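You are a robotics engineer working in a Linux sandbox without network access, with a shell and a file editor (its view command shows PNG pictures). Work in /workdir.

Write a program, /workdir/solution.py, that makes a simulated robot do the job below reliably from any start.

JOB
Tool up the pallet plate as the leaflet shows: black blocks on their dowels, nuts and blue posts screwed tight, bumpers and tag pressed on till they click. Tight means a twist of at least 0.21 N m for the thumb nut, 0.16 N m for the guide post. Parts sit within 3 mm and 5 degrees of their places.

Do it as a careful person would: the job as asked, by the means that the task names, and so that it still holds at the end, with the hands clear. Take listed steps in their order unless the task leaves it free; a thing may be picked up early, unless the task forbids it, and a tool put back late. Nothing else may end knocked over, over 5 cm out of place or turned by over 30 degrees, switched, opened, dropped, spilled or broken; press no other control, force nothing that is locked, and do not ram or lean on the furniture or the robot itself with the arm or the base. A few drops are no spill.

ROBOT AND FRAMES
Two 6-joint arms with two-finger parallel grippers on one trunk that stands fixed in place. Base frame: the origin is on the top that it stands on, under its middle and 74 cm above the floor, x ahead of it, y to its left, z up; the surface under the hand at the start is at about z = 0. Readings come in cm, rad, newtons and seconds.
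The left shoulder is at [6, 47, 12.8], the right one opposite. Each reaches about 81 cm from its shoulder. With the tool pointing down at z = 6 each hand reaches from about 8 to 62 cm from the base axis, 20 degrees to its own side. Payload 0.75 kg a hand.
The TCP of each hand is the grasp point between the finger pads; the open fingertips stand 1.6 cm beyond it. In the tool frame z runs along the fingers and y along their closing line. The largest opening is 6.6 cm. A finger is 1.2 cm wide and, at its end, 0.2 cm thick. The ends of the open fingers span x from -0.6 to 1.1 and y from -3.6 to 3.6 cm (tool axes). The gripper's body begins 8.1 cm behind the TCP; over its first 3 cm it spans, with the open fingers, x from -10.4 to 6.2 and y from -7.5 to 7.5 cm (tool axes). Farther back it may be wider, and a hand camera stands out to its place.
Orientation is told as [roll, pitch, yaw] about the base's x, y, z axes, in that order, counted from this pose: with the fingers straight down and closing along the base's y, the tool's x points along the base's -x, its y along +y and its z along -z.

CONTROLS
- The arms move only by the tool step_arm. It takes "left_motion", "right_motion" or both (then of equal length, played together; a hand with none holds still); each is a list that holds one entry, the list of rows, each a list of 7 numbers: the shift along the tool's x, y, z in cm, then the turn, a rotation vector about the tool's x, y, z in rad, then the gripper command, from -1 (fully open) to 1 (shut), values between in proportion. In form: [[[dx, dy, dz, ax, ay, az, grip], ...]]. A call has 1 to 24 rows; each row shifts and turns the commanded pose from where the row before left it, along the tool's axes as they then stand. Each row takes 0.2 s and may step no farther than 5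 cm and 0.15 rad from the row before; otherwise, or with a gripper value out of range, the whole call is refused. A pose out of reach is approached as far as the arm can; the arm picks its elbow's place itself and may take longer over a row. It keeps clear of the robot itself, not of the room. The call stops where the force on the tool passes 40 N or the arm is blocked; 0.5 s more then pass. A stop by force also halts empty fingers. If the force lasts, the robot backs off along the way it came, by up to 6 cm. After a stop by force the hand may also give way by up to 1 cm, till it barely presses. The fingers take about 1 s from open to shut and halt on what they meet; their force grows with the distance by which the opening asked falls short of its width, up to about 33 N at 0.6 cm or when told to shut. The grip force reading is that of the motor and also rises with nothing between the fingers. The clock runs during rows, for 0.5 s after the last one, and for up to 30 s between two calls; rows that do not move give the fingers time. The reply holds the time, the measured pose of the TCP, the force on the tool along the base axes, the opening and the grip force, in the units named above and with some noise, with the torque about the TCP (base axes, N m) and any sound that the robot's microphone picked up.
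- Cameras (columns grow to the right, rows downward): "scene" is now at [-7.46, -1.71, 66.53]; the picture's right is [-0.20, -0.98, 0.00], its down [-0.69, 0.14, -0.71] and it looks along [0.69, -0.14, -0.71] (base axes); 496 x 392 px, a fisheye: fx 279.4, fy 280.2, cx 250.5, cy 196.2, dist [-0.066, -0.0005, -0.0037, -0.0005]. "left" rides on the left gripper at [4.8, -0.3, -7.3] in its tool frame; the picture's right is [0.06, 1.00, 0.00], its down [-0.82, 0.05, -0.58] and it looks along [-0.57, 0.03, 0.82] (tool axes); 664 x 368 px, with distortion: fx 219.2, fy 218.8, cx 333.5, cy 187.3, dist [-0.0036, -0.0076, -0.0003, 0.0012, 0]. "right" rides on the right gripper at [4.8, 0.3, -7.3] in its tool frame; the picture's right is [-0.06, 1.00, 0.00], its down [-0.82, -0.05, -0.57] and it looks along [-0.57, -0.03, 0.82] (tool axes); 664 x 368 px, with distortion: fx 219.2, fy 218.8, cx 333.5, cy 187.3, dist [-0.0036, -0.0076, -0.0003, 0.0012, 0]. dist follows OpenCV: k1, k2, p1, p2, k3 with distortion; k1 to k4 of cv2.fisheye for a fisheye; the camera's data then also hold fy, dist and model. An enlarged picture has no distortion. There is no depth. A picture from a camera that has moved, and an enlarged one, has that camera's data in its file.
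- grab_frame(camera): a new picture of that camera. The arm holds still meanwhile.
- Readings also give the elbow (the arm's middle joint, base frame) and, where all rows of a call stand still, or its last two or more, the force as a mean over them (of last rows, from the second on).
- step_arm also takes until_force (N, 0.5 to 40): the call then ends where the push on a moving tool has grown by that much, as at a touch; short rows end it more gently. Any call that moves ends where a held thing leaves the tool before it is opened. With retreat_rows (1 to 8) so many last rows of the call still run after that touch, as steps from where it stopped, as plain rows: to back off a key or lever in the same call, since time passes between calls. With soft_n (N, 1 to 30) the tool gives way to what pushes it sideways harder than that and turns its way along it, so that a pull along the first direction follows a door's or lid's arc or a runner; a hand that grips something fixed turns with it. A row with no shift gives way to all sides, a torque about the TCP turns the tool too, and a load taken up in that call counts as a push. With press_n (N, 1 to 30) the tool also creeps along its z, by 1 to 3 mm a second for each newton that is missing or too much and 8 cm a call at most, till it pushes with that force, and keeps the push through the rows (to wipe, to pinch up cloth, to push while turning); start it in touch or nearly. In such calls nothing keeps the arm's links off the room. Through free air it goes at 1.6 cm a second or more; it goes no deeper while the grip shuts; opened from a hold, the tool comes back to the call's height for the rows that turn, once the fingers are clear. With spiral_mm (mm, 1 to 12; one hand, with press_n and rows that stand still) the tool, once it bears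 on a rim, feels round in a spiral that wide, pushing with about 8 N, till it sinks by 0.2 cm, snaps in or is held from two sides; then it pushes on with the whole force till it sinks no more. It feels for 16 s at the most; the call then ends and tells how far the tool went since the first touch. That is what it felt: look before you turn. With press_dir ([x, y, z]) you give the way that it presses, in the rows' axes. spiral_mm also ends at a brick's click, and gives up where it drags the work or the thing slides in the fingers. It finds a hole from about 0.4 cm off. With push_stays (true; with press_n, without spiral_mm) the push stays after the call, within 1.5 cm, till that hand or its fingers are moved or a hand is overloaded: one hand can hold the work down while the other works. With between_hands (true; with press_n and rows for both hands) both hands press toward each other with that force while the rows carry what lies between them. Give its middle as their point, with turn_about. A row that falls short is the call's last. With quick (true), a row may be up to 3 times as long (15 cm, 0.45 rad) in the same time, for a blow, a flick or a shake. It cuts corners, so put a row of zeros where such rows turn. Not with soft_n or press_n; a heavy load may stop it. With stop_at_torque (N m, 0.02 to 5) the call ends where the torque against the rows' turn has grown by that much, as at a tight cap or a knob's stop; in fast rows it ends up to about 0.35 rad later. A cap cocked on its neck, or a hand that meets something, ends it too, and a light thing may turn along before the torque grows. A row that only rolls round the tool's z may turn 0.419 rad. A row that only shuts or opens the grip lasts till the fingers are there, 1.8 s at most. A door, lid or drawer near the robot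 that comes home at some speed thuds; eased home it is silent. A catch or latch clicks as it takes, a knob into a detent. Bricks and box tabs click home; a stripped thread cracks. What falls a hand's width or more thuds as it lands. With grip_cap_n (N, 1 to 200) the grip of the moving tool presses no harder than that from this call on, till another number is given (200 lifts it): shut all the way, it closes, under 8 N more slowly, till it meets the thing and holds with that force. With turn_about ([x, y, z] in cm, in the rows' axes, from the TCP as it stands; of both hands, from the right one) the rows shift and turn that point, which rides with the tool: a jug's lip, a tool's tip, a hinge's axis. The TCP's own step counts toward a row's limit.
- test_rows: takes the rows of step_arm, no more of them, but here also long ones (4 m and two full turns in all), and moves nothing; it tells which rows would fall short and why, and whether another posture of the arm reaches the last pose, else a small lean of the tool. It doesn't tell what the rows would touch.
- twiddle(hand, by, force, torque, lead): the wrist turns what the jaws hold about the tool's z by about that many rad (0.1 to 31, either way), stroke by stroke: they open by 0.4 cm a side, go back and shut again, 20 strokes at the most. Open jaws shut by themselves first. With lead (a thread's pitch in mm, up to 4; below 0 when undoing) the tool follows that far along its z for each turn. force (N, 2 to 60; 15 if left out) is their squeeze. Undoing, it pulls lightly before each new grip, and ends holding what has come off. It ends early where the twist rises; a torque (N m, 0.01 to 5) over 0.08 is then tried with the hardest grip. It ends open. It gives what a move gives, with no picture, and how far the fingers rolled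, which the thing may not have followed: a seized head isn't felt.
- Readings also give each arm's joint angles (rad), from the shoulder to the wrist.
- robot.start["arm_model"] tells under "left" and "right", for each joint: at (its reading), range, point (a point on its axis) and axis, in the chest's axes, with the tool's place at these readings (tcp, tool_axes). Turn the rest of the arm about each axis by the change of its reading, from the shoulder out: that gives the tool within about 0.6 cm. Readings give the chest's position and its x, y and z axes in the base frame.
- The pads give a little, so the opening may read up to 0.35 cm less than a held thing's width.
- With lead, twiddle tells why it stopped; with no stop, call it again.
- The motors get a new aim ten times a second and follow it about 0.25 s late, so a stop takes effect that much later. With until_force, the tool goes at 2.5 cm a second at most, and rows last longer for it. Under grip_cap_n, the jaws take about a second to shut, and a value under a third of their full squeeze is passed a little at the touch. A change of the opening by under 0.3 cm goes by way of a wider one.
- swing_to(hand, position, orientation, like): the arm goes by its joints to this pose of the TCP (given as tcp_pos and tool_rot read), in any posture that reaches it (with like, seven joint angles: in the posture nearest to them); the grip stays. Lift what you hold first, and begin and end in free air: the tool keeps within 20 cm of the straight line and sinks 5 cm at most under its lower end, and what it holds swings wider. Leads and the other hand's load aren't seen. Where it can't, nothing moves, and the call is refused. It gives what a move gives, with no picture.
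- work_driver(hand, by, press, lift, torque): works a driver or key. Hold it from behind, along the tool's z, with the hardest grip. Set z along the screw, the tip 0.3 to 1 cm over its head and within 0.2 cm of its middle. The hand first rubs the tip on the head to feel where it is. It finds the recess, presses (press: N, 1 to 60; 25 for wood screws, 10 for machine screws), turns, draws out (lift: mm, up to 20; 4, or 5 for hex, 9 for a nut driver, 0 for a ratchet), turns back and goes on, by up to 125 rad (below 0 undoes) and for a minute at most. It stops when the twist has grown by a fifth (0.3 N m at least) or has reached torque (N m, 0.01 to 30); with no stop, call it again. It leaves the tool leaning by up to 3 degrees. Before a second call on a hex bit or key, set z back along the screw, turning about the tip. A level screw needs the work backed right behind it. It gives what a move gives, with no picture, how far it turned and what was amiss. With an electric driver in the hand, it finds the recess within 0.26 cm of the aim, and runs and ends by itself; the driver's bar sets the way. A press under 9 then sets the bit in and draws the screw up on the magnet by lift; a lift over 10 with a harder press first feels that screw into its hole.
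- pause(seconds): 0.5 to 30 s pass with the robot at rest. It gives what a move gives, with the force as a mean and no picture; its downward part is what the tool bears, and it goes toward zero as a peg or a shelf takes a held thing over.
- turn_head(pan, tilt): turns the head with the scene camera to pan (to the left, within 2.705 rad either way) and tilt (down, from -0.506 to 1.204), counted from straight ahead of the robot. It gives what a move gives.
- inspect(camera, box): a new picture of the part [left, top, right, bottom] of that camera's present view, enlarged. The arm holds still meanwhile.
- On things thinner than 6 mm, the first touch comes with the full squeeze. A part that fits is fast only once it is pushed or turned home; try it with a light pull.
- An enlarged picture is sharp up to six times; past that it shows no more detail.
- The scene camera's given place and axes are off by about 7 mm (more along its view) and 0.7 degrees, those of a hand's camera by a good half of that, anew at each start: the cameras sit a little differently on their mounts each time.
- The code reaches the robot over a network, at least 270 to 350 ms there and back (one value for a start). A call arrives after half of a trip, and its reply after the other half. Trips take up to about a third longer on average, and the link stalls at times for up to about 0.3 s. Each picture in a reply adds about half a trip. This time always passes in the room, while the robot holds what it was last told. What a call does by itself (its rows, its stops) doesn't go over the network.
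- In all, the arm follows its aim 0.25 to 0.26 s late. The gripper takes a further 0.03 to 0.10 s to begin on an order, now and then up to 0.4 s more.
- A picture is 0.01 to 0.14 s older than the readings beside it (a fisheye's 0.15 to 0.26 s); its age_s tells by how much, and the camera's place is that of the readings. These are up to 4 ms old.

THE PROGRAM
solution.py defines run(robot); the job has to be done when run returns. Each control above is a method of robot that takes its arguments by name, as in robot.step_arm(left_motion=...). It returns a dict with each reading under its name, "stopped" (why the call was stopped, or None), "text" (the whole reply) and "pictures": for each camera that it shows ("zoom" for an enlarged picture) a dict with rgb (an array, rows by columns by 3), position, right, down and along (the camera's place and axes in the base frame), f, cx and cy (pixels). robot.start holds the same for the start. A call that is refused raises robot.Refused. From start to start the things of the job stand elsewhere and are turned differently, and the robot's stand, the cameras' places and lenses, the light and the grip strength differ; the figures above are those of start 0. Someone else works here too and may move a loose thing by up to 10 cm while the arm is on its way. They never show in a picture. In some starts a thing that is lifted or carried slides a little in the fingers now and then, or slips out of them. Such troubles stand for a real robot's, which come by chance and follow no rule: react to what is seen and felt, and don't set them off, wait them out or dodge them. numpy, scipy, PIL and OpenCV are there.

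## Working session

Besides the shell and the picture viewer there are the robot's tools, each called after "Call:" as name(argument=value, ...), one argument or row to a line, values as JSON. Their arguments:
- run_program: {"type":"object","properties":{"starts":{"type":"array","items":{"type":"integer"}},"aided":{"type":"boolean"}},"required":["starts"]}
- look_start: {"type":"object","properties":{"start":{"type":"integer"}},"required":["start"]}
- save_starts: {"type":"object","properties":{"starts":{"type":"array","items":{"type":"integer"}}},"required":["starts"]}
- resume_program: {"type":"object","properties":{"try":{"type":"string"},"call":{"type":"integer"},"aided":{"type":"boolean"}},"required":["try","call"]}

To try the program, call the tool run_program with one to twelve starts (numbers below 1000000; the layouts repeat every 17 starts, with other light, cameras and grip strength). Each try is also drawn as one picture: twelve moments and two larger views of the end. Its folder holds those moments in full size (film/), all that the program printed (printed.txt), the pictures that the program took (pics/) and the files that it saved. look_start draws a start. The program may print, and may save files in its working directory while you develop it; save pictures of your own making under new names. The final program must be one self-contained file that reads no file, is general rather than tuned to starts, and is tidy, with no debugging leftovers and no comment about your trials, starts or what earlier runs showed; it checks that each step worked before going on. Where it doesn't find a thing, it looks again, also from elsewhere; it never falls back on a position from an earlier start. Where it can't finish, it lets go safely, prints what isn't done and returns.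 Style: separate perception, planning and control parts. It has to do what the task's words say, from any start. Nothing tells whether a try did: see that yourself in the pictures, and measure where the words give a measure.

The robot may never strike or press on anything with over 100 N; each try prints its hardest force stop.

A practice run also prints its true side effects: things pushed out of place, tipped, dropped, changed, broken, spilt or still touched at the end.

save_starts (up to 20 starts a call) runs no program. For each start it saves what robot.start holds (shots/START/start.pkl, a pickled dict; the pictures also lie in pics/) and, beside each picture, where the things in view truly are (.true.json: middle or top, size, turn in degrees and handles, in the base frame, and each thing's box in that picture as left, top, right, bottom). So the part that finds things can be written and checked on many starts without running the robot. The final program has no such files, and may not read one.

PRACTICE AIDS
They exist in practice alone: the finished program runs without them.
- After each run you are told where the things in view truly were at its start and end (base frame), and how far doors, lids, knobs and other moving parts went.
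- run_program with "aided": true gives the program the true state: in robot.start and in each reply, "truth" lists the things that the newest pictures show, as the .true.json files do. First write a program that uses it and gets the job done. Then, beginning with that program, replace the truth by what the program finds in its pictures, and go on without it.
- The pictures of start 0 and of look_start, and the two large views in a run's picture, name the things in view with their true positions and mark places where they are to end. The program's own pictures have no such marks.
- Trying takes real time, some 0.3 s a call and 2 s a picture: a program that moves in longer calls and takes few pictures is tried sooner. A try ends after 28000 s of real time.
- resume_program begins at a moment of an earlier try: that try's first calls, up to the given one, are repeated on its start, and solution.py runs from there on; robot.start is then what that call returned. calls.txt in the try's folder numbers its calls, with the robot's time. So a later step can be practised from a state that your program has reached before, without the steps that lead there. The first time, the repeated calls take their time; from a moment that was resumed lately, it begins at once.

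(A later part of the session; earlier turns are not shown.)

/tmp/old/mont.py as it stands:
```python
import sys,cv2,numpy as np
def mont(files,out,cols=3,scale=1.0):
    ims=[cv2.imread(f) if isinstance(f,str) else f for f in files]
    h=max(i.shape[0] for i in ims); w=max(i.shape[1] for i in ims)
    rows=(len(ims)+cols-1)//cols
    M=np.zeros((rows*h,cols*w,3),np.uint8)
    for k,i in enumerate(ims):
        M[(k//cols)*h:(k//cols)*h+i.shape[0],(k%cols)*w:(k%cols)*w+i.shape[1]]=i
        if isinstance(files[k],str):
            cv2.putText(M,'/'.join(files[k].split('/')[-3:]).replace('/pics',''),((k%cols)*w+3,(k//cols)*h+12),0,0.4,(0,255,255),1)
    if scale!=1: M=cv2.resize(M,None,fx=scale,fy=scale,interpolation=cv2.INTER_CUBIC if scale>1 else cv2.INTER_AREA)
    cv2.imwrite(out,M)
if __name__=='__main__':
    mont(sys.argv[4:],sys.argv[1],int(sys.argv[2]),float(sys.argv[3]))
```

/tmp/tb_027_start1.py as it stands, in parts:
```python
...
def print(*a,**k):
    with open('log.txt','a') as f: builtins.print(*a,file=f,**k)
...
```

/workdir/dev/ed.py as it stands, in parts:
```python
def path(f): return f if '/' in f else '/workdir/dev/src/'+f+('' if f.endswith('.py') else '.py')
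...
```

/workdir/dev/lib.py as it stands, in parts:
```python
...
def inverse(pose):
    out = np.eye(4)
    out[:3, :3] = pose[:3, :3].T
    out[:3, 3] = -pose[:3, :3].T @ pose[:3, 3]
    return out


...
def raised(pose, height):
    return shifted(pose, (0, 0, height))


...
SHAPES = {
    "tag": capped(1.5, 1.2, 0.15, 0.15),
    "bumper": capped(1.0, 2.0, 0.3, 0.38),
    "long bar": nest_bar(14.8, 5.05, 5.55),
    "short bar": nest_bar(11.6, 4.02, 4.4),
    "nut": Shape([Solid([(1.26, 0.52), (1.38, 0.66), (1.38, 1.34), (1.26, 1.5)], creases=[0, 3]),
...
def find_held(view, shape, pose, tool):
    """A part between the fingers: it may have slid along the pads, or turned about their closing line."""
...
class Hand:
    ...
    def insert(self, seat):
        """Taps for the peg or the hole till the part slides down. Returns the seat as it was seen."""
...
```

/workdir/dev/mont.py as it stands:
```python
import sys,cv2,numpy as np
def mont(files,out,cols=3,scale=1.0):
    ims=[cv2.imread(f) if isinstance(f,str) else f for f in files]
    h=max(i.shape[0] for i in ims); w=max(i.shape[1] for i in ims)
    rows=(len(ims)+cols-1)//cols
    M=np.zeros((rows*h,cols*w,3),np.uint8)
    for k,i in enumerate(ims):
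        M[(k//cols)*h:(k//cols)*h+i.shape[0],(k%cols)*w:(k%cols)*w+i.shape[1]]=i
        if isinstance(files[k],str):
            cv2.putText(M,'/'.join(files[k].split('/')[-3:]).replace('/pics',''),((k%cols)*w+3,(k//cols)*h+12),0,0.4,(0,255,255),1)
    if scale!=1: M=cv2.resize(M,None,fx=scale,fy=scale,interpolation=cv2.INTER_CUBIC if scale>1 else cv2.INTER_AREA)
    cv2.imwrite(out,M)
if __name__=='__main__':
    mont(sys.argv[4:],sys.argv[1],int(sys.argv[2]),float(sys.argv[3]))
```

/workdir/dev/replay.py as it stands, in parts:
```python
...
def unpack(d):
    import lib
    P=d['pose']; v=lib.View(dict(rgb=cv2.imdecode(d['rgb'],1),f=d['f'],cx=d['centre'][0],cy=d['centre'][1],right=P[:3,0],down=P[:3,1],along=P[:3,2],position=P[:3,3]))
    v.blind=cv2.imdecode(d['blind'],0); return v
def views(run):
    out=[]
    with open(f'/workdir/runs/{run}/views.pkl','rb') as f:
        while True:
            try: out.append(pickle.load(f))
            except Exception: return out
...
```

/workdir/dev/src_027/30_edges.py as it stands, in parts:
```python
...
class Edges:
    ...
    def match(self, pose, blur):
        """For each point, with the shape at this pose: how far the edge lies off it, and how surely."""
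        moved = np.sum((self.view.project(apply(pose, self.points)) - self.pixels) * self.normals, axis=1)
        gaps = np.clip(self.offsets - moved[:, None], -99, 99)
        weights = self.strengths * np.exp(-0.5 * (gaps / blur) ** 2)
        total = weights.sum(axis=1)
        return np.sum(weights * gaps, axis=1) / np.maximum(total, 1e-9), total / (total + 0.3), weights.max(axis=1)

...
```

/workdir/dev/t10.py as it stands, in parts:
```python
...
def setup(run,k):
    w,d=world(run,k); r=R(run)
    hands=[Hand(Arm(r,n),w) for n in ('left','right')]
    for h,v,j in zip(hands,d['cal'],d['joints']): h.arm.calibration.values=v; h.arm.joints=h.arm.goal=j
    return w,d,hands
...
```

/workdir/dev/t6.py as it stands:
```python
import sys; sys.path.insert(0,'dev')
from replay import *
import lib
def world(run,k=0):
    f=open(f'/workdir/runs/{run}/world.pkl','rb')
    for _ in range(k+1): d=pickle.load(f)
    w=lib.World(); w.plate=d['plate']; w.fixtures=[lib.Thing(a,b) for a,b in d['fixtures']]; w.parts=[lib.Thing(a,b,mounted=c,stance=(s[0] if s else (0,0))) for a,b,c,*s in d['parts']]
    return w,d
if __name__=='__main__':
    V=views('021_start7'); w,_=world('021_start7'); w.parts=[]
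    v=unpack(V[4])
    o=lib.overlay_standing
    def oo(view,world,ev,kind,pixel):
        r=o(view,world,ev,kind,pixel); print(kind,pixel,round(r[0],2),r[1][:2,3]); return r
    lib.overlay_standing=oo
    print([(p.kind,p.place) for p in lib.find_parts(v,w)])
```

```bash
cd /workdir; cat > dev/t20.py <<'E'
import re,glob,numpy as np,collections
S=collections.defaultdict(list)
for f in sorted(glob.glob('runs/02[123679]_*/log.txt')):
    for l in open(f):
        m=re.match(r' +#(\d+) held (.*?) score ([\d.]+) n (\d+)',l)
        if m: S[m[2]].append((float(m[3]),f.split('/')[1].replace('_start','/')+'#'+m[1]))
for k,v in S.items():
    v.sort(); print(k,len(v),np.percentile([a for a,_ in v],[5,25,50]).round(2),' '.join('%.2f:%s'%x for x in v[:9]))
E
python3 dev/t20.py; sed -n '/^class Fit/,/^def candidates/p' dev/src/30_edges.py | head -120; grep -n "^def \|^class " dev/src/30_edges.py dev/src/40_find.py dev/src/42_survey.py
```

```text
tag 178 [0.64 0.68 0.72] 0.60:029/29#11 0.62:021/1#13 0.62:021/10#15 0.63:021/11#79 0.63:021/9#19 0.63:023/36#15 0.63:029/28#13 0.63:029/29#12 0.64:021/10#12
bumper 795 [0.49 0.54 0.58] 0.42:021/11#87 0.45:022/11#116 0.45:023/34#64 0.45:026/11#80 0.45:027/16#52 0.46:021/14#41 0.46:023/50#74 0.46:026/11#121 0.46:027/11#49
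long bar 169 [0.72 0.78 0.83] 0.63:021/11#119 0.65:021/6#105 0.68:023/41#66 0.68:023/50#118 0.70:023/34#69 0.70:027/0#102 0.71:029/25#73 0.72:023/34#68 0.72:029/38#65
short bar 167 [0.68 0.76 0.8 ] 0.61:029/2#69 0.63:027/2#76 0.64:021/11#128 0.64:021/14#76 0.65:021/14#77 0.66:029/25#82 0.67:029/28#67 0.67:029/29#77 0.68:021/8#77
nut 486 [0.49 0.58 0.63] 0.40:023/41#94 0.41:023/35#106 0.42:023/35#105 0.43:021/5#146 0.44:022/11#242 0.46:021/11#148 0.46:022/11#217 0.47:021/11#143 0.47:022/11#187
pin 256 [0.51 0.58 0.63] 0.43:027/11#132 0.47:027/1#121 0.47:029/28#108 0.49:027/1#120 0.49:027/8#148 0.49:029/38#116 0.50:021/11#158 0.50:023/50#164 0.50:027/11#153
low block 245 [0.6  0.65 0.7 ] 0.41:021/1#128 0.47:022/16#16 0.55:021/10#126 0.57:023/41#116 0.57:023/41#126 0.57:023/49#126 0.57:027/0#164 0.57:029/21#120 0.59:023/40#230
tall block 133 [0.42 0.48 0.5 ] 0.17:029/29#141 0.22:027/2#164 0.24:027/2#165 0.28:029/29#140 0.40:023/40#238 0.40:029/21#139 0.42:023/37#135 0.42:027/8#201 0.43:023/36#136
post 289 [0.45 0.54 0.78] 0.34:029/2#142 0.36:029/38#160 0.40:023/41#148 0.42:029/2#141 0.42:029/21#163 0.43:021/11#204 0.44:023/34#158 0.44:027/2#174 0.44:029/2#138
class Fit:
    pose: np.ndarray
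    score: float
    count: int
    information: np.ndarray
    edges: list = field(repr=False)


def fit_shape(views, shape, pose, spread, pivot=None, others=(), reach=6):
    """Moves a shape from `pose` onto the edges of the views. `spread` tells how far it is expected
    to move along and about the pivot's axes, `reach` how many pixels off it may be."""
    pivot = pose if pivot is None else pivot
    local = inverse(pivot) @ pose
    prior = np.diag(1 / np.square(spread))
    twist = np.zeros(6)
    information = np.zeros((6, 6))
    while True:
        edges = [Edges(view, shape, pose, others, int(reach) + 1) for view in views]
        all_rates = [edge.rates(pose, pivot @ from_twist(twist)) for edge in edges]
        for blur in np.geomspace(max(reach / 2, 0.9), max(reach / 5, 0.7), 6):
            information, pull = np.zeros((6, 6)), np.zeros(6)
            for edge, rates in zip(edges, all_rates):
                gaps, sureness, _ = edge.match(pose, blur)
                weighted = rates.T * sureness / (2 * blur) ** 2
                information += weighted @ rates
                pull += weighted @ gaps
            step = np.linalg.solve(information + prior, pull - prior @ twist)
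            twist = twist_of(from_twist(twist) @ from_twist(step))
            pose = pivot @ from_twist(twist) @ local
        if reach <= 2:
            break
        reach = max(reach / 2, 2)
    agreement = np.concatenate([edge.match(pose, 0.8)[2] for edge in edges])
    return Fit(pose, agreement.mean() if len(agreement) else 0.0, len(agreement), information, edges)


def slide(view, pixels, normals, reach):
    """How well an outline lies on the view's edges for each shift of up to `reach` pixels."""
    total = np.zeros((2 * reach + 1, 2 * reach + 1), np.float32)
    directions = np.round(np.arctan2(normals[:, 1], normals[:, 0]) * 8 / np.pi).astype(int) % 8
    width, height = view.size.tolist()
    streaks, span = view.streaks, len(total)
    for (column, row), direction in zip((np.round(pixels).astype(int) - reach).tolist(), directions.tolist()):
        left, top = max(column, 0), max(row, 0)
        right, bottom = min(column + span, width), min(row + span, height)
        if left < right and top < bottom:
            total[top - row:bottom - row, left - column:right - column] += streaks[direction, top:bottom, left:right]
    return total / max(len(pixels), 1)


def summits(scores, count, apart=7):
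    """The highest local maxima of a map made by `slide`: their shifts and scores."""
    rows, columns = np.nonzero(scores == cv2.dilate(scores, np.ones((apart, apart))))
    best = np.argsort(-scores[rows, columns])[:count]
    return np.c_[columns, rows][best] - len(scores) // 2, scores[rows, columns][best]


def trace(view, shape, pose):
    """A shape's outline in a view, inside the picture or not: pixels, normals and owners."""
    points, tangents, owners = shape.outline(apply(inverse(pose), view.eye), view.focal, 3)
    pixels = view.project(apply(pose, points))
    along = unit(view.project(apply(pose, points + 0.01 * tangents)) - pixels)
    return pixels, np.c_[-along[:, 1], along[:, 0]], owners


def match_pattern(view, shape, pose, spread, pivot, reach):
    """Poses, best first, at which a shape's many small pieces all lie on something like them."""
    pixels, normals, owners = trace(view, shape, pose)
    pieces = shape.solids + shape.marks
    middles, maps = [], []
    for index in np.unique(owners):
        middle = apply(pose, pieces[index].middle)
        place = view.project(middle)
        if pieces[index].reach < 3 and np.all(np.abs(place - view.size / 2) < view.size / 2 + reach / 2):
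            middles.append(middle)
            maps.append(slide(view, pixels[owners == index], normals[owners == index], reach))
    if len(maps) < 3:
        return []
    middles = np.array(middles)
    places = view.project(middles)

    def moved(twist):
        return view.project(apply(pivot @ from_twist(twist) @ inverse(pivot), middles)) - places

    def rates_at(twist):
        return np.stack([(moved(twist + step) - moved(twist)) / 1e-3 for step in 1e-3 * np.eye(6)], axis=2) * spread

    rates = rates_at(np.zeros(6))
    peaks = [summits(scores, 5) for scores in maps]
    owner = np.concatenate([np.full(len(shifts), k) for k, (shifts, _) in enumerate(peaks)])
    shifts, heights = (np.concatenate(column) for column in zip(*peaks))
    first, second = np.nonzero(owner[:, None] < owner)
    design = np.concatenate([rates[owner[first]], rates[owner[second]]], axis=1)
    gram = design @ design.transpose(0, 2, 1) + 4 * np.eye(4)
    guesses = (design.transpose(0, 2, 1) @ np.linalg.solve(gram, np.c_[shifts[first], shifts[second]][..., None]))[..., 0]
    misses = np.linalg.norm(np.einsum("pak,gk->gpa", rates[owner], guesses) - shifts, axis=2)
    votes = np.sum(heights * np.exp(-0.5 * (misses / 4) ** 2), axis=1) - 0.02 * np.sum(guesses ** 2, axis=1)
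    results = []
    for guess in guesses[np.argsort(-votes)[:25]]:
        for blur in (6, 4, 3, 2):
            gaps = shifts - moved(guess * spread)[owner]
            weights = np.maximum(heights, 0) * np.exp(-0.5 * np.sum(gaps ** 2, axis=1) / blur ** 2)
            design = rates_at(guess * spread)[owner]
            normal = np.einsum("p,pak,pal->kl", weights, design, design) + np.eye(6)
            guess = guess + np.linalg.solve(normal, np.einsum("p,pak,pa->k", weights, design, gaps) - guess)
        if all(np.abs(moved(guess * spread) - moved(other * spread)).max() > 4 for _, other in results):
            results.append((weights.sum() - 0.02 * guess @ guess, guess))
    results.sort(key=lambda result: -result[0])
    return [pivot @ from_twist(guess * spread) @ inverse(pivot) @ pose for _, guess in results[:3]]
dev/src/30_edges.py:7:class View:
dev/src/30_edges.py:70:def sample(image, pixels):
dev/src/30_edges.py:75:class Edges:
dev/src/30_edges.py:127:class Fit:
dev/src/30_edges.py:135:def fit_shape(views, shape, pose, spread, pivot=None, others=(), reach=6):
dev/src/30_edges.py:163:def slide(view, pixels, normals, reach):
dev/src/30_edges.py:177:def summits(scores, count, apart=7):
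dev/src/30_edges.py:184:def trace(view, shape, pose):
dev/src/30_edges.py:192:def match_pattern(view, shape, pose, spread, pivot, reach):
dev/src/40_find.py:7:def merit(fit):
dev/src/40_find.py:11:def all_round(fit):
dev/src/40_find.py:21:def find_plate(view, pose, spread, pivot, reach):
dev/src/40_find.py:27:def find_fingers(view, opening):
dev/src/40_find.py:40:def candidates(view, shape, poses, reach, count):
dev/src/40_find.py:53:def fit_standing(view, part, pose, others, reach):
dev/src/40_find.py:65:def find_standing(view, part, others, radius):
dev/src/40_find.py:83:def guess_stances(view, world, part):
dev/src/40_find.py:95:def weigh_stances(view, guesses, others):
dev/src/40_find.py:104:def find_held(view, shape, pose, tool):
dev/src/40_find.py:119:def find_seat(wide, close, world, seat, targets, pose, held):
dev/src/42_survey.py:3:def find_leaflet(view, plate):
dev/src/42_survey.py:13:def tints(view, bench):
dev/src/42_survey.py:35:def overlay(view, evidence, shape, pose, pixel):
dev/src/42_survey.py:54:def overlay_standing(view, world, evidence, form, pixel):
dev/src/42_survey.py:76:def convincing(fit, form, cover):
dev/src/42_survey.py:82:def identify(view, world, forms, evidence, pixel, found):
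dev/src/42_survey.py:99:def shows_whole(view, part):
dev/src/42_survey.py:103:def bench_pixels(view, world):
dev/src/42_survey.py:112:def screens(world, kinds, fallen):
dev/src/42_survey.py:119:def find_parts(view, world):
dev/src/42_survey.py:142:def refresh(view, world):
```

```bash
cd /workdir; cat > dev/t21.py <<'E'
import sys; sys.path.insert(0,'dev')
from t10 import *
import lib,collections
lib.show=lambda *a,**k:None
g=np.random.default_rng(1); seen=collections.Counter()
for run in ('029_start2','029_start38','029_start21'):
    w,d,hands=setup(run,0); V=[v for v in views(run) if v['name'].startswith('held')]
    for v in V:
        kind=v['name'][5:]
        if kind not in ('post','tall block','low block','pin','long bar') or (seen[kind,run]:=0 if 0 else 0): pass
E
cat > dev/t21.py <<'E'
import sys; sys.path.insert(0,'dev')
from t10 import *
import lib,collections
lib.show=lambda *a,**k:None
seen=collections.Counter()
for run in ('029_start2','029_start38','029_start21'):
    w,d,hands=setup(run,0); V=[v for v in views(run) if v['name'].startswith('held')]
    for v in V:
        kind=v['name'][5:]
        if kind not in ('post','tall block','low block','pin','long bar'): continue
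        seen[kind,run]+=1
        if seen[kind,run] not in ((1,2,4,5) if kind=='post' else (2,)): continue
        view=unpack(v); h=hands[0 if kind in('pin','long bar') else 1]; tool=view.pose@inverse(h.arm.calibration.mount); out=[]
        for dz in (0,0.6,1.2,1.8,2.5,4)[:{'post':6,'tall block':5}.get(kind,3)]:
            fit=find_held(view,SHAPES[kind],raised(v['fit'],dz),tool); out.append('%.2f/%+.1f'%(fit.score,fit.pose[2,3]-v['fit'][2,3]))
        print(run,kind,round((inverse(tool)@v['fit'])[2,3],1),*out,flush=True)
E
time python3 dev/t21.py
```

```text
029_start2 long bar 2.0 0.82/+0.0 0.81/+0.0 0.81/+0.0
029_start2 pin 3.2 0.62/+0.0 0.61/-0.0 0.61/+0.0
029_start2 low block 2.2 0.64/+0.0 0.64/+0.0 0.64/-0.0
029_start2 tall block 6.9 0.45/+0.0 0.41/+0.0 0.25/+1.2 0.27/+1.7 0.27/+2.5
029_start2 post 8.5 0.47/+0.1 0.59/+0.4 0.52/+0.9 0.51/+1.6 0.52/+2.4 0.42/+3.8
029_start2 post 8.5 0.71/+0.2 0.57/+0.4 0.52/+1.0 0.53/+1.3 0.53/+2.4 0.52/+3.0
029_start2 post 8.7 0.37/-0.1 0.46/+0.4 0.40/+0.4 0.47/+1.5 0.51/+2.4 0.44/+3.9
029_start2 post 11.8 0.72/+0.0 0.51/+0.4 0.40/+0.9 0.44/+0.4 0.51/+2.4 0.57/+3.9
029_start38 long bar 2.0 0.84/+0.0 0.85/+0.0 0.82/+0.1
029_start38 pin 3.2 0.63/+0.0 0.63/-0.0 0.63/+0.0
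029_start38 low block 2.3 0.74/+0.0 0.74/-0.0 0.74/+0.0
029_start38 tall block 7.0 0.50/+0.0 0.34/+0.4 0.26/+1.2 0.25/+1.6 0.31/+2.4
029_start38 post 8.4 0.85/+0.0 0.50/+0.4 0.50/+0.9 0.54/+1.7 0.54/+2.4 0.45/+3.8
029_start38 post 8.4 0.82/-0.0 0.48/+0.4 0.51/+1.0 0.57/+1.7 0.50/+2.4 0.29/+3.2
029_start38 post 8.4 0.84/-0.0 0.48/+0.4 0.48/+0.8 0.56/+1.7 0.54/+2.4 0.46/+3.9
029_start38 post 8.4 0.85/+0.0 0.47/+0.4 0.73/+0.6 0.57/+1.7 0.56/+2.4 0.46/+3.9
029_start21 long bar 2.0 0.85/-0.0 0.86/+0.0 0.86/+0.0
029_start21 pin 3.1 0.63/-0.0 0.64/+0.0 0.64/+0.0
029_start21 low block 2.3 0.60/+0.0 0.60/+0.0 0.62/+0.0
029_start21 tall block 7.0 0.40/-0.0 0.28/+0.5 0.26/+1.1 0.27/+1.7 0.24/+2.5
029_start21 post 8.5 0.52/-0.0 0.63/+0.5 0.59/+0.9 0.54/+1.7 0.53/+2.3 0.45/+3.9
029_start21 post 8.5 0.53/-0.0 0.61/+0.4 0.60/+0.9 0.60/+1.7 0.56/+2.4 0.27/+3.1
029_start21 post 8.6 0.53/-0.0 0.63/+0.5 0.58/+0.9 0.55/+1.7 0.55/+2.4 0.48/+3.8
029_start21 post 8.6 0.49/-0.0 0.62/+0.5 0.60/+0.9 0.59/+1.7 0.55/+2.4 0.39/+3.2
real	0m30.407s
user	0m29.096s
sys	0m0.426s
```

```bash
cd /workdir; grep "held post" runs/029_start{21,2,38}/log.txt | awk '{print $1,$2,$6}' | tr '\n' ' '; python3 dev/mont.py view/a.png 2 1 runs/029_start21/fit147.jpg runs/029_start2/fit142.jpg runs/029_start38/fit$(grep -m1 "held post" runs/029_start38/log.txt | sed 's/ *#\([0-9]*\).*/\1/').jpg runs/029_start38/fit160.jpg
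```

```text
runs/029_start21/log.txt: #147 0.46 runs/029_start21/log.txt: #148 0.55 runs/029_start21/log.txt: #151 0.53 runs/029_start21/log.txt: #155 0.46 runs/029_start21/log.txt: #156 0.51 runs/029_start21/log.txt: #159 0.53 runs/029_start21/log.txt: #163 0.42 runs/029_start21/log.txt: #164 0.84 runs/029_start21/log.txt: #168 0.78 runs/029_start21/log.txt: #169 0.75 runs/029_start21/log.txt: #172 0.74 runs/029_start21/log.txt: #173 0.73 runs/029_start2/log.txt: #137 0.46 runs/029_start2/log.txt: #138 0.44 runs/029_start2/log.txt: #141 0.42 runs/029_start2/log.txt: #142 0.34 runs/029_start2/log.txt: #146 0.72 runs/029_start2/log.txt: #147 0.75 runs/029_start2/log.txt: #150 0.72 runs/029_start2/log.txt: #154 0.76 runs/029_start2/log.txt: #155 0.81 runs/029_start38/log.txt: #150 0.85 runs/029_start38/log.txt: #151 0.83 runs/029_start38/log.txt: #154 0.87 runs/029_start38/log.txt: #155 0.84 runs/029_start38/log.txt: #156 0.85 runs/029_start38/log.txt: #160 0.36 runs/029_start38/log.txt: #161 0.76 runs/029_start38/log.txt: #165 0.81 runs/029_start38/log.txt: #166 0.82 runs/029_start38/log.txt: #169 0.77 runs/029_start38/log.txt: #170 0.74 
```

```bash
cd /workdir; ls dev/src; wc dev/src/*; cat dev/src/80_hand.py
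```

```text
00_head.py
10_geometry.py
20_shapes.py
25_world.py
30_edges.py
40_find.py
42_survey.py
50_kin.py
52_calib.py
55_plan.py
70_arm.py
75_calibrate.py
80_hand.py
90_job.py
    21     96    629 dev/src/00_head.py
   312   1607  13764 dev/src/10_geometry.py
   122    798   6088 dev/src/20_shapes.py
   242   1399  11177 dev/src/25_world.py
   235   1427  12070 dev/src/30_edges.py
   133    932   7157 dev/src/40_find.py
   155   1131   8895 dev/src/42_survey.py
    58    288   2654 dev/src/50_kin.py
    62    311   2767 dev/src/52_calib.py
   382   2616  21171 dev/src/55_plan.py
   247   1142  10918 dev/src/70_arm.py
    47    293   2523 dev/src/75_calibrate.py
   389   1994  19047 dev/src/80_hand.py
   260   1221  12087 dev/src/90_job.py
  2665  15255 130947 total


# ======================================================================================
# Control: a hand that fetches parts and fits them
# ======================================================================================

def around(part, margin):
    """Points that span a part and so many cm of its surroundings."""
    hull = apply(part.pose, part.shape.hull)
    return np.vstack([hull + (x, y, 0) for x in (-margin, margin) for y in (-margin, margin)])


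class Hand:
    """An arm at work in the world. `grasp` is the pose of the held part in the tool's frame."""

    WIDE = [60, 0, 604, 300]
    SURE = 0.35
    ROLL_END = 2.85

    def __init__(self, arm, world):
        self.arm, self.world = arm, world
        self.part = self.grasp = self.width = None
        self.home = tool_at(32, arm.side * 49, 28, 0)

    def planner(self, part=None):
        return Planner(self.arm.calibration, self.world, part or self.part)

    @property
    def held(self):
        """The pose of the part in the hand."""
        return self.arm.tool @ self.grasp

    def holding_at(self, pose):
        """The tool's pose that gives the held part this one."""
        return pose @ inverse(self.grasp)

    def offset(self, seat):
        """Where the held part's foot is, counted from its seat."""
        return self.held[:3, 3] - seat[:3, 3]

    # Moving about

    def travel(self, goal, opening=None):
        arm, planner = self.arm, self.planner()
        posture = planner.posture(goal)
        if posture is None:
            raise Setback("a pose is out of reach")
        way = planner.way(arm.goal, posture, max(arm.opening, opening or 0), self.part and (self.part.shape, self.grasp))
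        if opening is not None:
            arm.grip = grip_for(opening)
        arm.trim[:] = 0
        arm.go(*way, pace=3.0)

    def rise(self, height, pace=1.5):
        planner, start = self.planner(), self.arm.wanted
        poses = [planner.lifted(start, step) for step in np.linspace(0, height, int(height) + 2)[1:]]
        if self.arm.goal[4] > Chain.STRAIGHTEST:
            poses = [pose for pose in map(planner.within_reach, poses) if pose is not None]
        self.arm.go(*poses, pace=pace)

    def park(self):
        if np.linalg.norm(self.arm.tool[:3, 3] - self.home[:3, 3]) > 5:
            self.travel(self.home, OPEN)

    # Fetching

    def look_round(self, place, yaw, height):
        """Notes the parts that the hand's camera sees about a place."""
        self.travel(self.planner().lookout(place, yaw, height), OPEN)
        view = self.arm.look(self.WIDE)
        keep('round', view)  # dbg
        refresh(view, self.world)
        return view

    def measure(self, part, radius):
        """Finds a part close to where it is believed to be, or strikes it off."""
        view = self.arm.look(points=around(part, radius))
        fit = find_standing(view, part, self.world.others(part), radius)
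        show('measure ' + part.kind, view, fit, part.shape, part.pose)  # dbg
        if fit.score < self.SURE:
            self.world.lose(part)
            raise Setback("it is not where it was seen")
        part.pose = levelled(fit.pose)

    def close_up(self, part, place, yaw):
        """A picture of a part and its surroundings, from over a place."""
        self.travel(self.planner().lookout(place, yaw, max(13, SHAPES[part.kind].height + 4)), OPEN)
        self.arm.settle()
        return self.arm.look(points=around(part, 2.5))

    def examine(self, part):
        """Finds out how a part stands that may have fallen, by looks from above and from both its ends."""
        world, others = self.world, self.world.others(part)
        view = self.close_up(part, part.place, self.planner().bearing(part.place))
        guesses = guess_stances(view, world, part)
        if not guesses:
            raise Setback("it is not where it seemed to be")
        weights = weigh_stances(view, guesses, others)
        likely = replace(guesses[weights[:, 0].argmax()])
        show('examine ' + part.kind, view, fit_standing(view, likely, likely.pose, others, 3), likely.shape, likely.pose)  # dbg
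        for end in (likely.pose, likely.pose @ HALF_TURN):
            view = self.close_up(likely, apply(end, (-likely.shape.radius - 2, 0, 0)), yaw_of(end))
            weights += weigh_stances(view, guesses, others)
            g = guesses[weights[:, 0].argmax()]; show('examine ' + part.kind, view, fit_standing(view, g, g.pose, others, 3), g.shape, g.pose)  # dbg
        best = weights[:, 0].argmax()
        print('   examined', part.kind, [(g.stance, round(yaw_of(g.pose), 1), round(w[0]), round(w[1] / 3, 2)) for g, w in sorted(zip(guesses, weights), key=lambda o: -o[1][0])[:12]], guesses[best].place.round(1), round(tilt_of(guesses[best].pose), 2))  # dbg
        if weights[best, 1] / 3 < 0.25:
            raise Setback("it is not where it seemed to be")
        part.stance, part.pose, part.doubtful = guesses[best].stance, guesses[best].pose, False

    def locate(self, part, grip):
        """Looks at a part and its neighbours from above."""
        self.look_round(part.place, yaw_of(part.pose @ grip @ TOOL_DOWN), max(14, part.shape.height + 5))
        self.measure(part, 3.0)

    def can_take(self, part, grip):
        """Asks the robot whether the fingers would get down there, with a little to spare."""
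        planner = self.planner(part)
        outward = np.append(planner.outward(part.place), 0)
        tool = shifted(part.pose @ grip, -0.3 * outward - (0, 0, 0.3))
        way_in, way_down = ([joints for pose in poses if (joints := planner.posture(pose)) is not None] for poses in (
            [shifted(planner.backed_off(tool, height), 4 * outward) for height in (12, 6)],
            [planner.backed_off(tool, height) for height in (5, 3.5, 2, 1, 0)]))
        if way_down and self.arm.could_pass(way_in, way_down, opening_for(part.shape, grip)):
            return True
        part.barred_grips.append(part.pose @ grip)
        return False

    def reach_for(self, part, grip):
        """Brings the open fingers down round a part."""
        arm, planner, planned, opening = self.arm, self.planner(), part.pose, opening_for(part.shape, grip)
        top = part.shape.height - grip[2, 3]
        hover = planner.within_reach(planner.backed_off(planned @ grip, max(top + 4.5, 3.5)))
        if hover is None:
            raise Setback("it is out of reach")
        self.travel(hover, min(opening + 0.7, OPEN))
        self.measure(part, 1.5)
        change = twist_of(inverse(planned) @ part.pose)
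        if np.linalg.norm(change[:2]) > 1.2 or abs(change[5]) > 0.2:
            raise Setback("it has moved")
        tool = part.pose @ grip
        part.failed_grips.append(tool)
        part.touched, arm.grip = True, grip_for(opening)
        arm.go(planner.backed_off(tool, max(top + 2.5, 2.5)), planner.lifted(tool, 2.05), pace=1.0)
        arm.poise(planner.lifted(tool, 0.75), planner.slant(tool))
        if arm.sink(tool, np.array([0, 0, 0.8]), 0, planner.slant(tool))[-1, 2] > 0.3:
            raise Setback("the fingers do not get down to it")

    def take(self, part, grip):
        arm = self.arm
        self.reach_for(part, grip)
        arm.set_opening(0)
        self.part, self.grasp, self.width = part, inverse(arm.tool) @ part.pose, breadth(part.shape, grip)
        self.grasp[1, 3] = 0
        if abs(arm.opening - self.width + 0.1) > 0.4:
            part.doubtful = True
            if arm.opening < 0.3:
                self.world.lose(part)
            self.release()
            raise Setback("the fingers have not closed on it")
        part.failed_grips.clear()
        if not self.world.is_on_thread(part):
            self.rise(2.5, pace=1.0)
        self.check_hold()

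    def turn_up(self):
        """Takes the held part to be in its next stance toward upright, in which it is then set down."""
        part = self.part
        part.stance, frame = part.righted(inverse(self.grasp))
        self.grasp = self.grasp @ frame
        part.pose, part.doubtful = self.held, True

    def has_lost_hold(self):
        self.arm.settle()
        return self.arm.opening < self.width - 0.5

    def forget(self):
        """Returns the part that is no longer held, with the pose that it last had."""
        part, self.part.pose, self.part = self.part, self.held, None
        return part

    def withdraw(self):
        """Goes straight up and clear of a part that has left the fingers, and takes it to be below them."""
        part = self.forget()
        level = self.world.level(part.place)
        part.pose = upright(*part.place[:2], part.place[2] if 0 < part.place[2] - level < 1.5 else level, yaw_of(part.pose))
        part.doubtful = True
        self.rise(max(part.place[2] + part.shape.height + 5 - self.arm.tool[2, 3], 1))

    def check_hold(self):
        """Measures how the part sits in the fingers."""
        arm, part = self.arm, self.part
        if arm.opening < self.width - 0.5:
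            raise Setback("it has left the fingers")
        view = arm.look(points=apply(self.held, part.shape.hull), least=170)
        fit = find_held(view, part.shape, self.held, arm.tool)
        show('held ' + part.kind, view, fit, part.shape, self.held)  # dbg
        if fit.score > 0.25:
            self.grasp = inverse(arm.tool) @ fit.pose
        part.pose = self.held
        print('     grasp', self.grasp[:3, 3], np.degrees(self.grasp[:2, 2]).round(1), arm.opening)  # dbg

    def release(self):
        arm, part = self.arm, self.forget()
        arm.add_rest(1)
        arm.set_opening(min(self.width + 1.2, OPEN))
        self.rise(max(part.shape.height - self.grasp[2, 3] + 4.5, 3.5))

    def put_down(self, pose):
        """Stands the held part on the bench or the plate."""
        arm, part = self.arm, self.part
        self.travel(self.holding_at(raised(pose, 2.3)))
        self.check_hold()
        arm.poise(self.holding_at(raised(pose, 0.9)))
        arm.sink(self.holding_at(raised(pose, -0.7)), self.grasp[:3, 3], 1.0)
        if self.offset(pose)[2] > 0.35:
            arm.press(6)
        if self.offset(pose)[2] > 0.45 + 0.5 * tilt_of(arm.tool @ TOOL_DOWN):
            self.world.fixtures.append(Thing("snag", pose))
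            raise Setback("something is in the way where it was to be set down")
        arm.add_ease()
        self.release()
        part.pose = upright(*part.place[:2], pose[2, 3], yaw_of(part.pose))

    def let_go(self):
        """Lowers the held part onto whatever is below it, and opens the fingers."""
        try:
            self.arm.sink(raised(self.arm.tool, -self.held[2, 3] - 1), self.grasp[:3, 3], np.inf)
        finally:
            self.arm.add_ease()
            self.arm.set_opening(min(self.width + 1.2, OPEN))
            self.withdraw()

    # Mounting

    def mount(self, seat):
        arm, part, fastening = self.arm, self.part, self.part.handling.fastening
        mounting = self.planner().mounting(inverse(self.grasp), seat)
        if mounting is None:
            raise Setback("it cannot be brought to its seat as it is held")
        seen = upright(*part.place[:2], seat[2, 3]) if self.world.is_on_thread(part) else self.insert(mounting[1])
        if fastening == "screw":
            self.screw(seen)
        if fastening == "click":
            arm.press(20)
        else:
            arm.add_ease()
        screwed_home = fastening == "screw" and abs(self.offset(seen)[2]) < 0.2
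        self.release()
        if fastening == "click" and not arm.clicked:
            self.press_on(part, seen)
        if not (screwed_home or (fastening == "click" and arm.clicked)):
            self.check_seated(part, seen)
        part.pose, part.mounted = mounting[1], True

    def sight(self, seat, number):
        """Looks at the seat from beside it, with the part out of the way. Returns it as seen from there."""
        arm, part = self.arm, self.part
        targets, pose = self.world.targets(part.shape, seat)
        stands = self.planner().stands(seat, self.grasp, arm.opening, apply(pose, targets.hull))
        self.travel(stands[2 * number % len(stands)])
        self.check_hold()
        arm.settle()
        close, wide = arm.look(points=apply(pose, targets.hull), least=150), arm.look([90, 0, 574, 270])
        seat = find_seat(wide, close, self.world, seat, targets, pose, (part.shape, self.held))
        self.travel(self.holding_at(raised(seat, part.handling.entry + 2.2)))
        return seat

    def insert(self, seat):
        """Taps for the peg or the hole till the part slides down. Returns the seat as it was seen."""
        arm, handling = self.arm, self.part.handling
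        search, turn = Search(), 0.0
        turns_to_try = itertools.cycle([0.018, -0.018, 0, 0.035, -0.035, 0])
        for tap in range(20):
            if tap % 4 == 0:
                seen = self.sight(seat, tap // 4)
            aim = shifted(seen, (*search.best(), 0)) @ upright(0, 0, 0, turn)
            arm.clicked = False
            arm.poise(self.holding_at(raised(aim, handling.entry + 0.9)))
            track = arm.sink(self.holding_at(raised(aim, -0.3)), self.grasp[:3, 3], handling.entry + 0.3)
            self.check_hold()
            if not arm.clicked and handling.engaged < self.offset(seen)[2] < handling.entry - 0.2:
                arm.press(15 if handling.fastening == "click" else 10)
                self.check_hold()
            height = self.offset(seen)[2]
            touch = search.best() + track[np.argmax(track[:, 2] < track[-1, 2] + 0.1), :2]
            print('   tap', tap, 'aim', (search.best() * 10).round(1), turn, 'touch', (touch * 10).round(1), 'at', (self.offset(seen) * 10).round(1))  # dbg
            if height < handling.engaged or (arm.clicked and handling.fastening == "click"):
                return seen
            on_top = height > handling.entry - 0.25
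            if on_top:
                search.missed(touch)
            if handling.period and (tap % 3 == 2 or not on_top):
                turn = next(turns_to_try)
            arm.add_ease()
            arm.go(raised(arm.wanted, handling.entry + 1.2 - height), pace=0.8)
        raise Setback("it does not go onto its seat")

    def press_on(self, part, seat):
        """Presses a part that sits on its peg with the shut fingers till it clicks."""
        arm, tips = self.arm, np.array([0.38, 0, 1.6])
        top = tool_at(*apply(seat, (0, 0, part.shape.height)), yaw_of(arm.wanted @ TOOL_DOWN)) @ pose_of(-tips)
        arm.set_opening(0)
        for force in (22, 30):
            arm.poise(raised(top, 1.2))
            arm.sink(raised(top, -0.3), tips, 0.9)
            arm.press(force)
            arm.go(raised(top, 3.5))
            if arm.clicked:
                break
        arm.set_opening(OPEN)

    def follow_thread(self, seat, turn):
        """Takes the held part to have gone down its thread by this turn, whether or not the hand has followed."""
        part = self.part
        part.pose = upright(*seat[:2, 3], max(part.place[2] - THREAD_PITCH * turn / (2 * np.pi), seat[2, 3]))
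        self.grasp = inverse(self.arm.tool) @ part.pose

    def regrip(self):
        """Takes a new, upright grip on a part that is on its thread, with the wrist turned all the way back."""
        arm, part = self.arm, self.part
        hold = min(part.handling.holds, key=lambda hold: abs(hold - self.grasp[2, 3]))
        arm.add_opening(self.width + 0.8)
        arm.trim[:5] -= 0.5 * (arm.joints - arm.goal)[:5]
        arm.add_path([part.pose @ grip_of(part.handling, hold, yaw_of(arm.wanted @ TOOL_DOWN))], lead_on=False)
        arm.add_roll(-self.ROLL_END - arm.roll)
        arm.add_opening(0)
        arm.run()
        self.grasp = inverse(arm.tool) @ part.pose
        if arm.opening < self.width - 0.5:
            raise Setback("it has left the fingers")

    def screw(self, seat):
        """Runs a part down its thread stroke by stroke, and tightens it."""
        arm, axis, roll = self.arm, pose_of(self.held[:3, 3]), self.arm.roll
        angles = np.arange(0.13, self.ROLL_END - roll, 0.13)
        arm.add_path([axis @ upright(0, 0, 0, -angle) @ inverse(axis) @ arm.wanted for angle in angles], lead_on=False)
        arm.run(stop_at_torque=0.2)
        self.follow_thread(seat, arm.roll - roll)
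        idle = [np.clip(abs(arm.twist), 0.1, 0.2)]
        print('   first stroke', (self.offset(seat) * 10).round(1), arm.twist, arm.reply[arm.hand + '_contact_force'])  # dbg
        for _ in range(14):
            self.regrip()
            arm.add_roll(self.ROLL_END - arm.roll, 0.41 if self.offset(seat)[2] > 0.15 else 0.2)
            arm.run(stop_at_torque=0.15)
            print('   stroke', round(arm.roll, 2), (self.offset(seat) * 10).round(1), self.grasp[:3, 3], arm.twist, arm.reply[arm.hand + '_contact_force'], arm.reply['t'])  # dbg
            self.follow_thread(seat, arm.roll + self.ROLL_END)
            if not arm.reply["stopped"] and arm.twist < np.median(idle) + 0.12:
                idle.append(arm.twist)
            elif self.tighten(seat, np.median(idle)):
                self.check_hold()
                print('   tight at', (self.offset(seat) * 10).round(1))  # dbg
                return
        raise Setback("it does not get tight")

    def tighten(self, seat, idle):
        """Turns on slowly till the twist is well over the one asked, or the fingers slip.
        `idle` is the reading while the part turns freely."""
        arm, tight = self.arm, self.part.handling.tight
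        most = 0
        for _ in range(3):
            self.regrip()
            twists = [0]
            while arm.roll < self.ROLL_END - 0.15 and most < 1.4 * tight:
                arm.add_roll(0.12, 0.045)
                arm.add_rest(2)
                arm.run()
                arm.expect_free_air()
                twists.append(arm.twist - idle)
                most = max(most, twists[-1])
                if max(twists) > 0.1 and len(twists) - np.argmax(twists) > 4:
                    break
            self.follow_thread(seat, arm.roll + self.ROLL_END)
            print('   tighten', np.round(twists, 2), 'idle', idle, (self.offset(seat) * 10).round(1), arm.opening)  # dbg
            if most >= 1.4 * tight or max(twists) < 0.1:
                break
        return most > 1.05 * tight

    def check_seated(self, part, seat):
        arm = self.arm
        for _ in range(2):
            view = arm.look(points=apply(seat, part.shape.hull), least=250)
            fit = fit_shape([view], part.shape, seat, np.r_[[0.3] * 3, [0.02] * 3],
                            others=self.world.others(part), reach=view.focal / 40)
            show('seated', view, fit, part.shape, seat)  # dbg
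            if fit.score > self.SURE and np.linalg.norm(fit.pose[:3, 3] - seat[:3, 3]) < 0.4 and tilt_of(fit.pose) < 0.08:
                return
            self.travel(self.planner().lookout(seat[:3, 3], yaw_of(arm.wanted @ TOOL_DOWN) + 1, arm.wanted[2, 3] + 2))
        raise Setback("it is not seen in its place")
```

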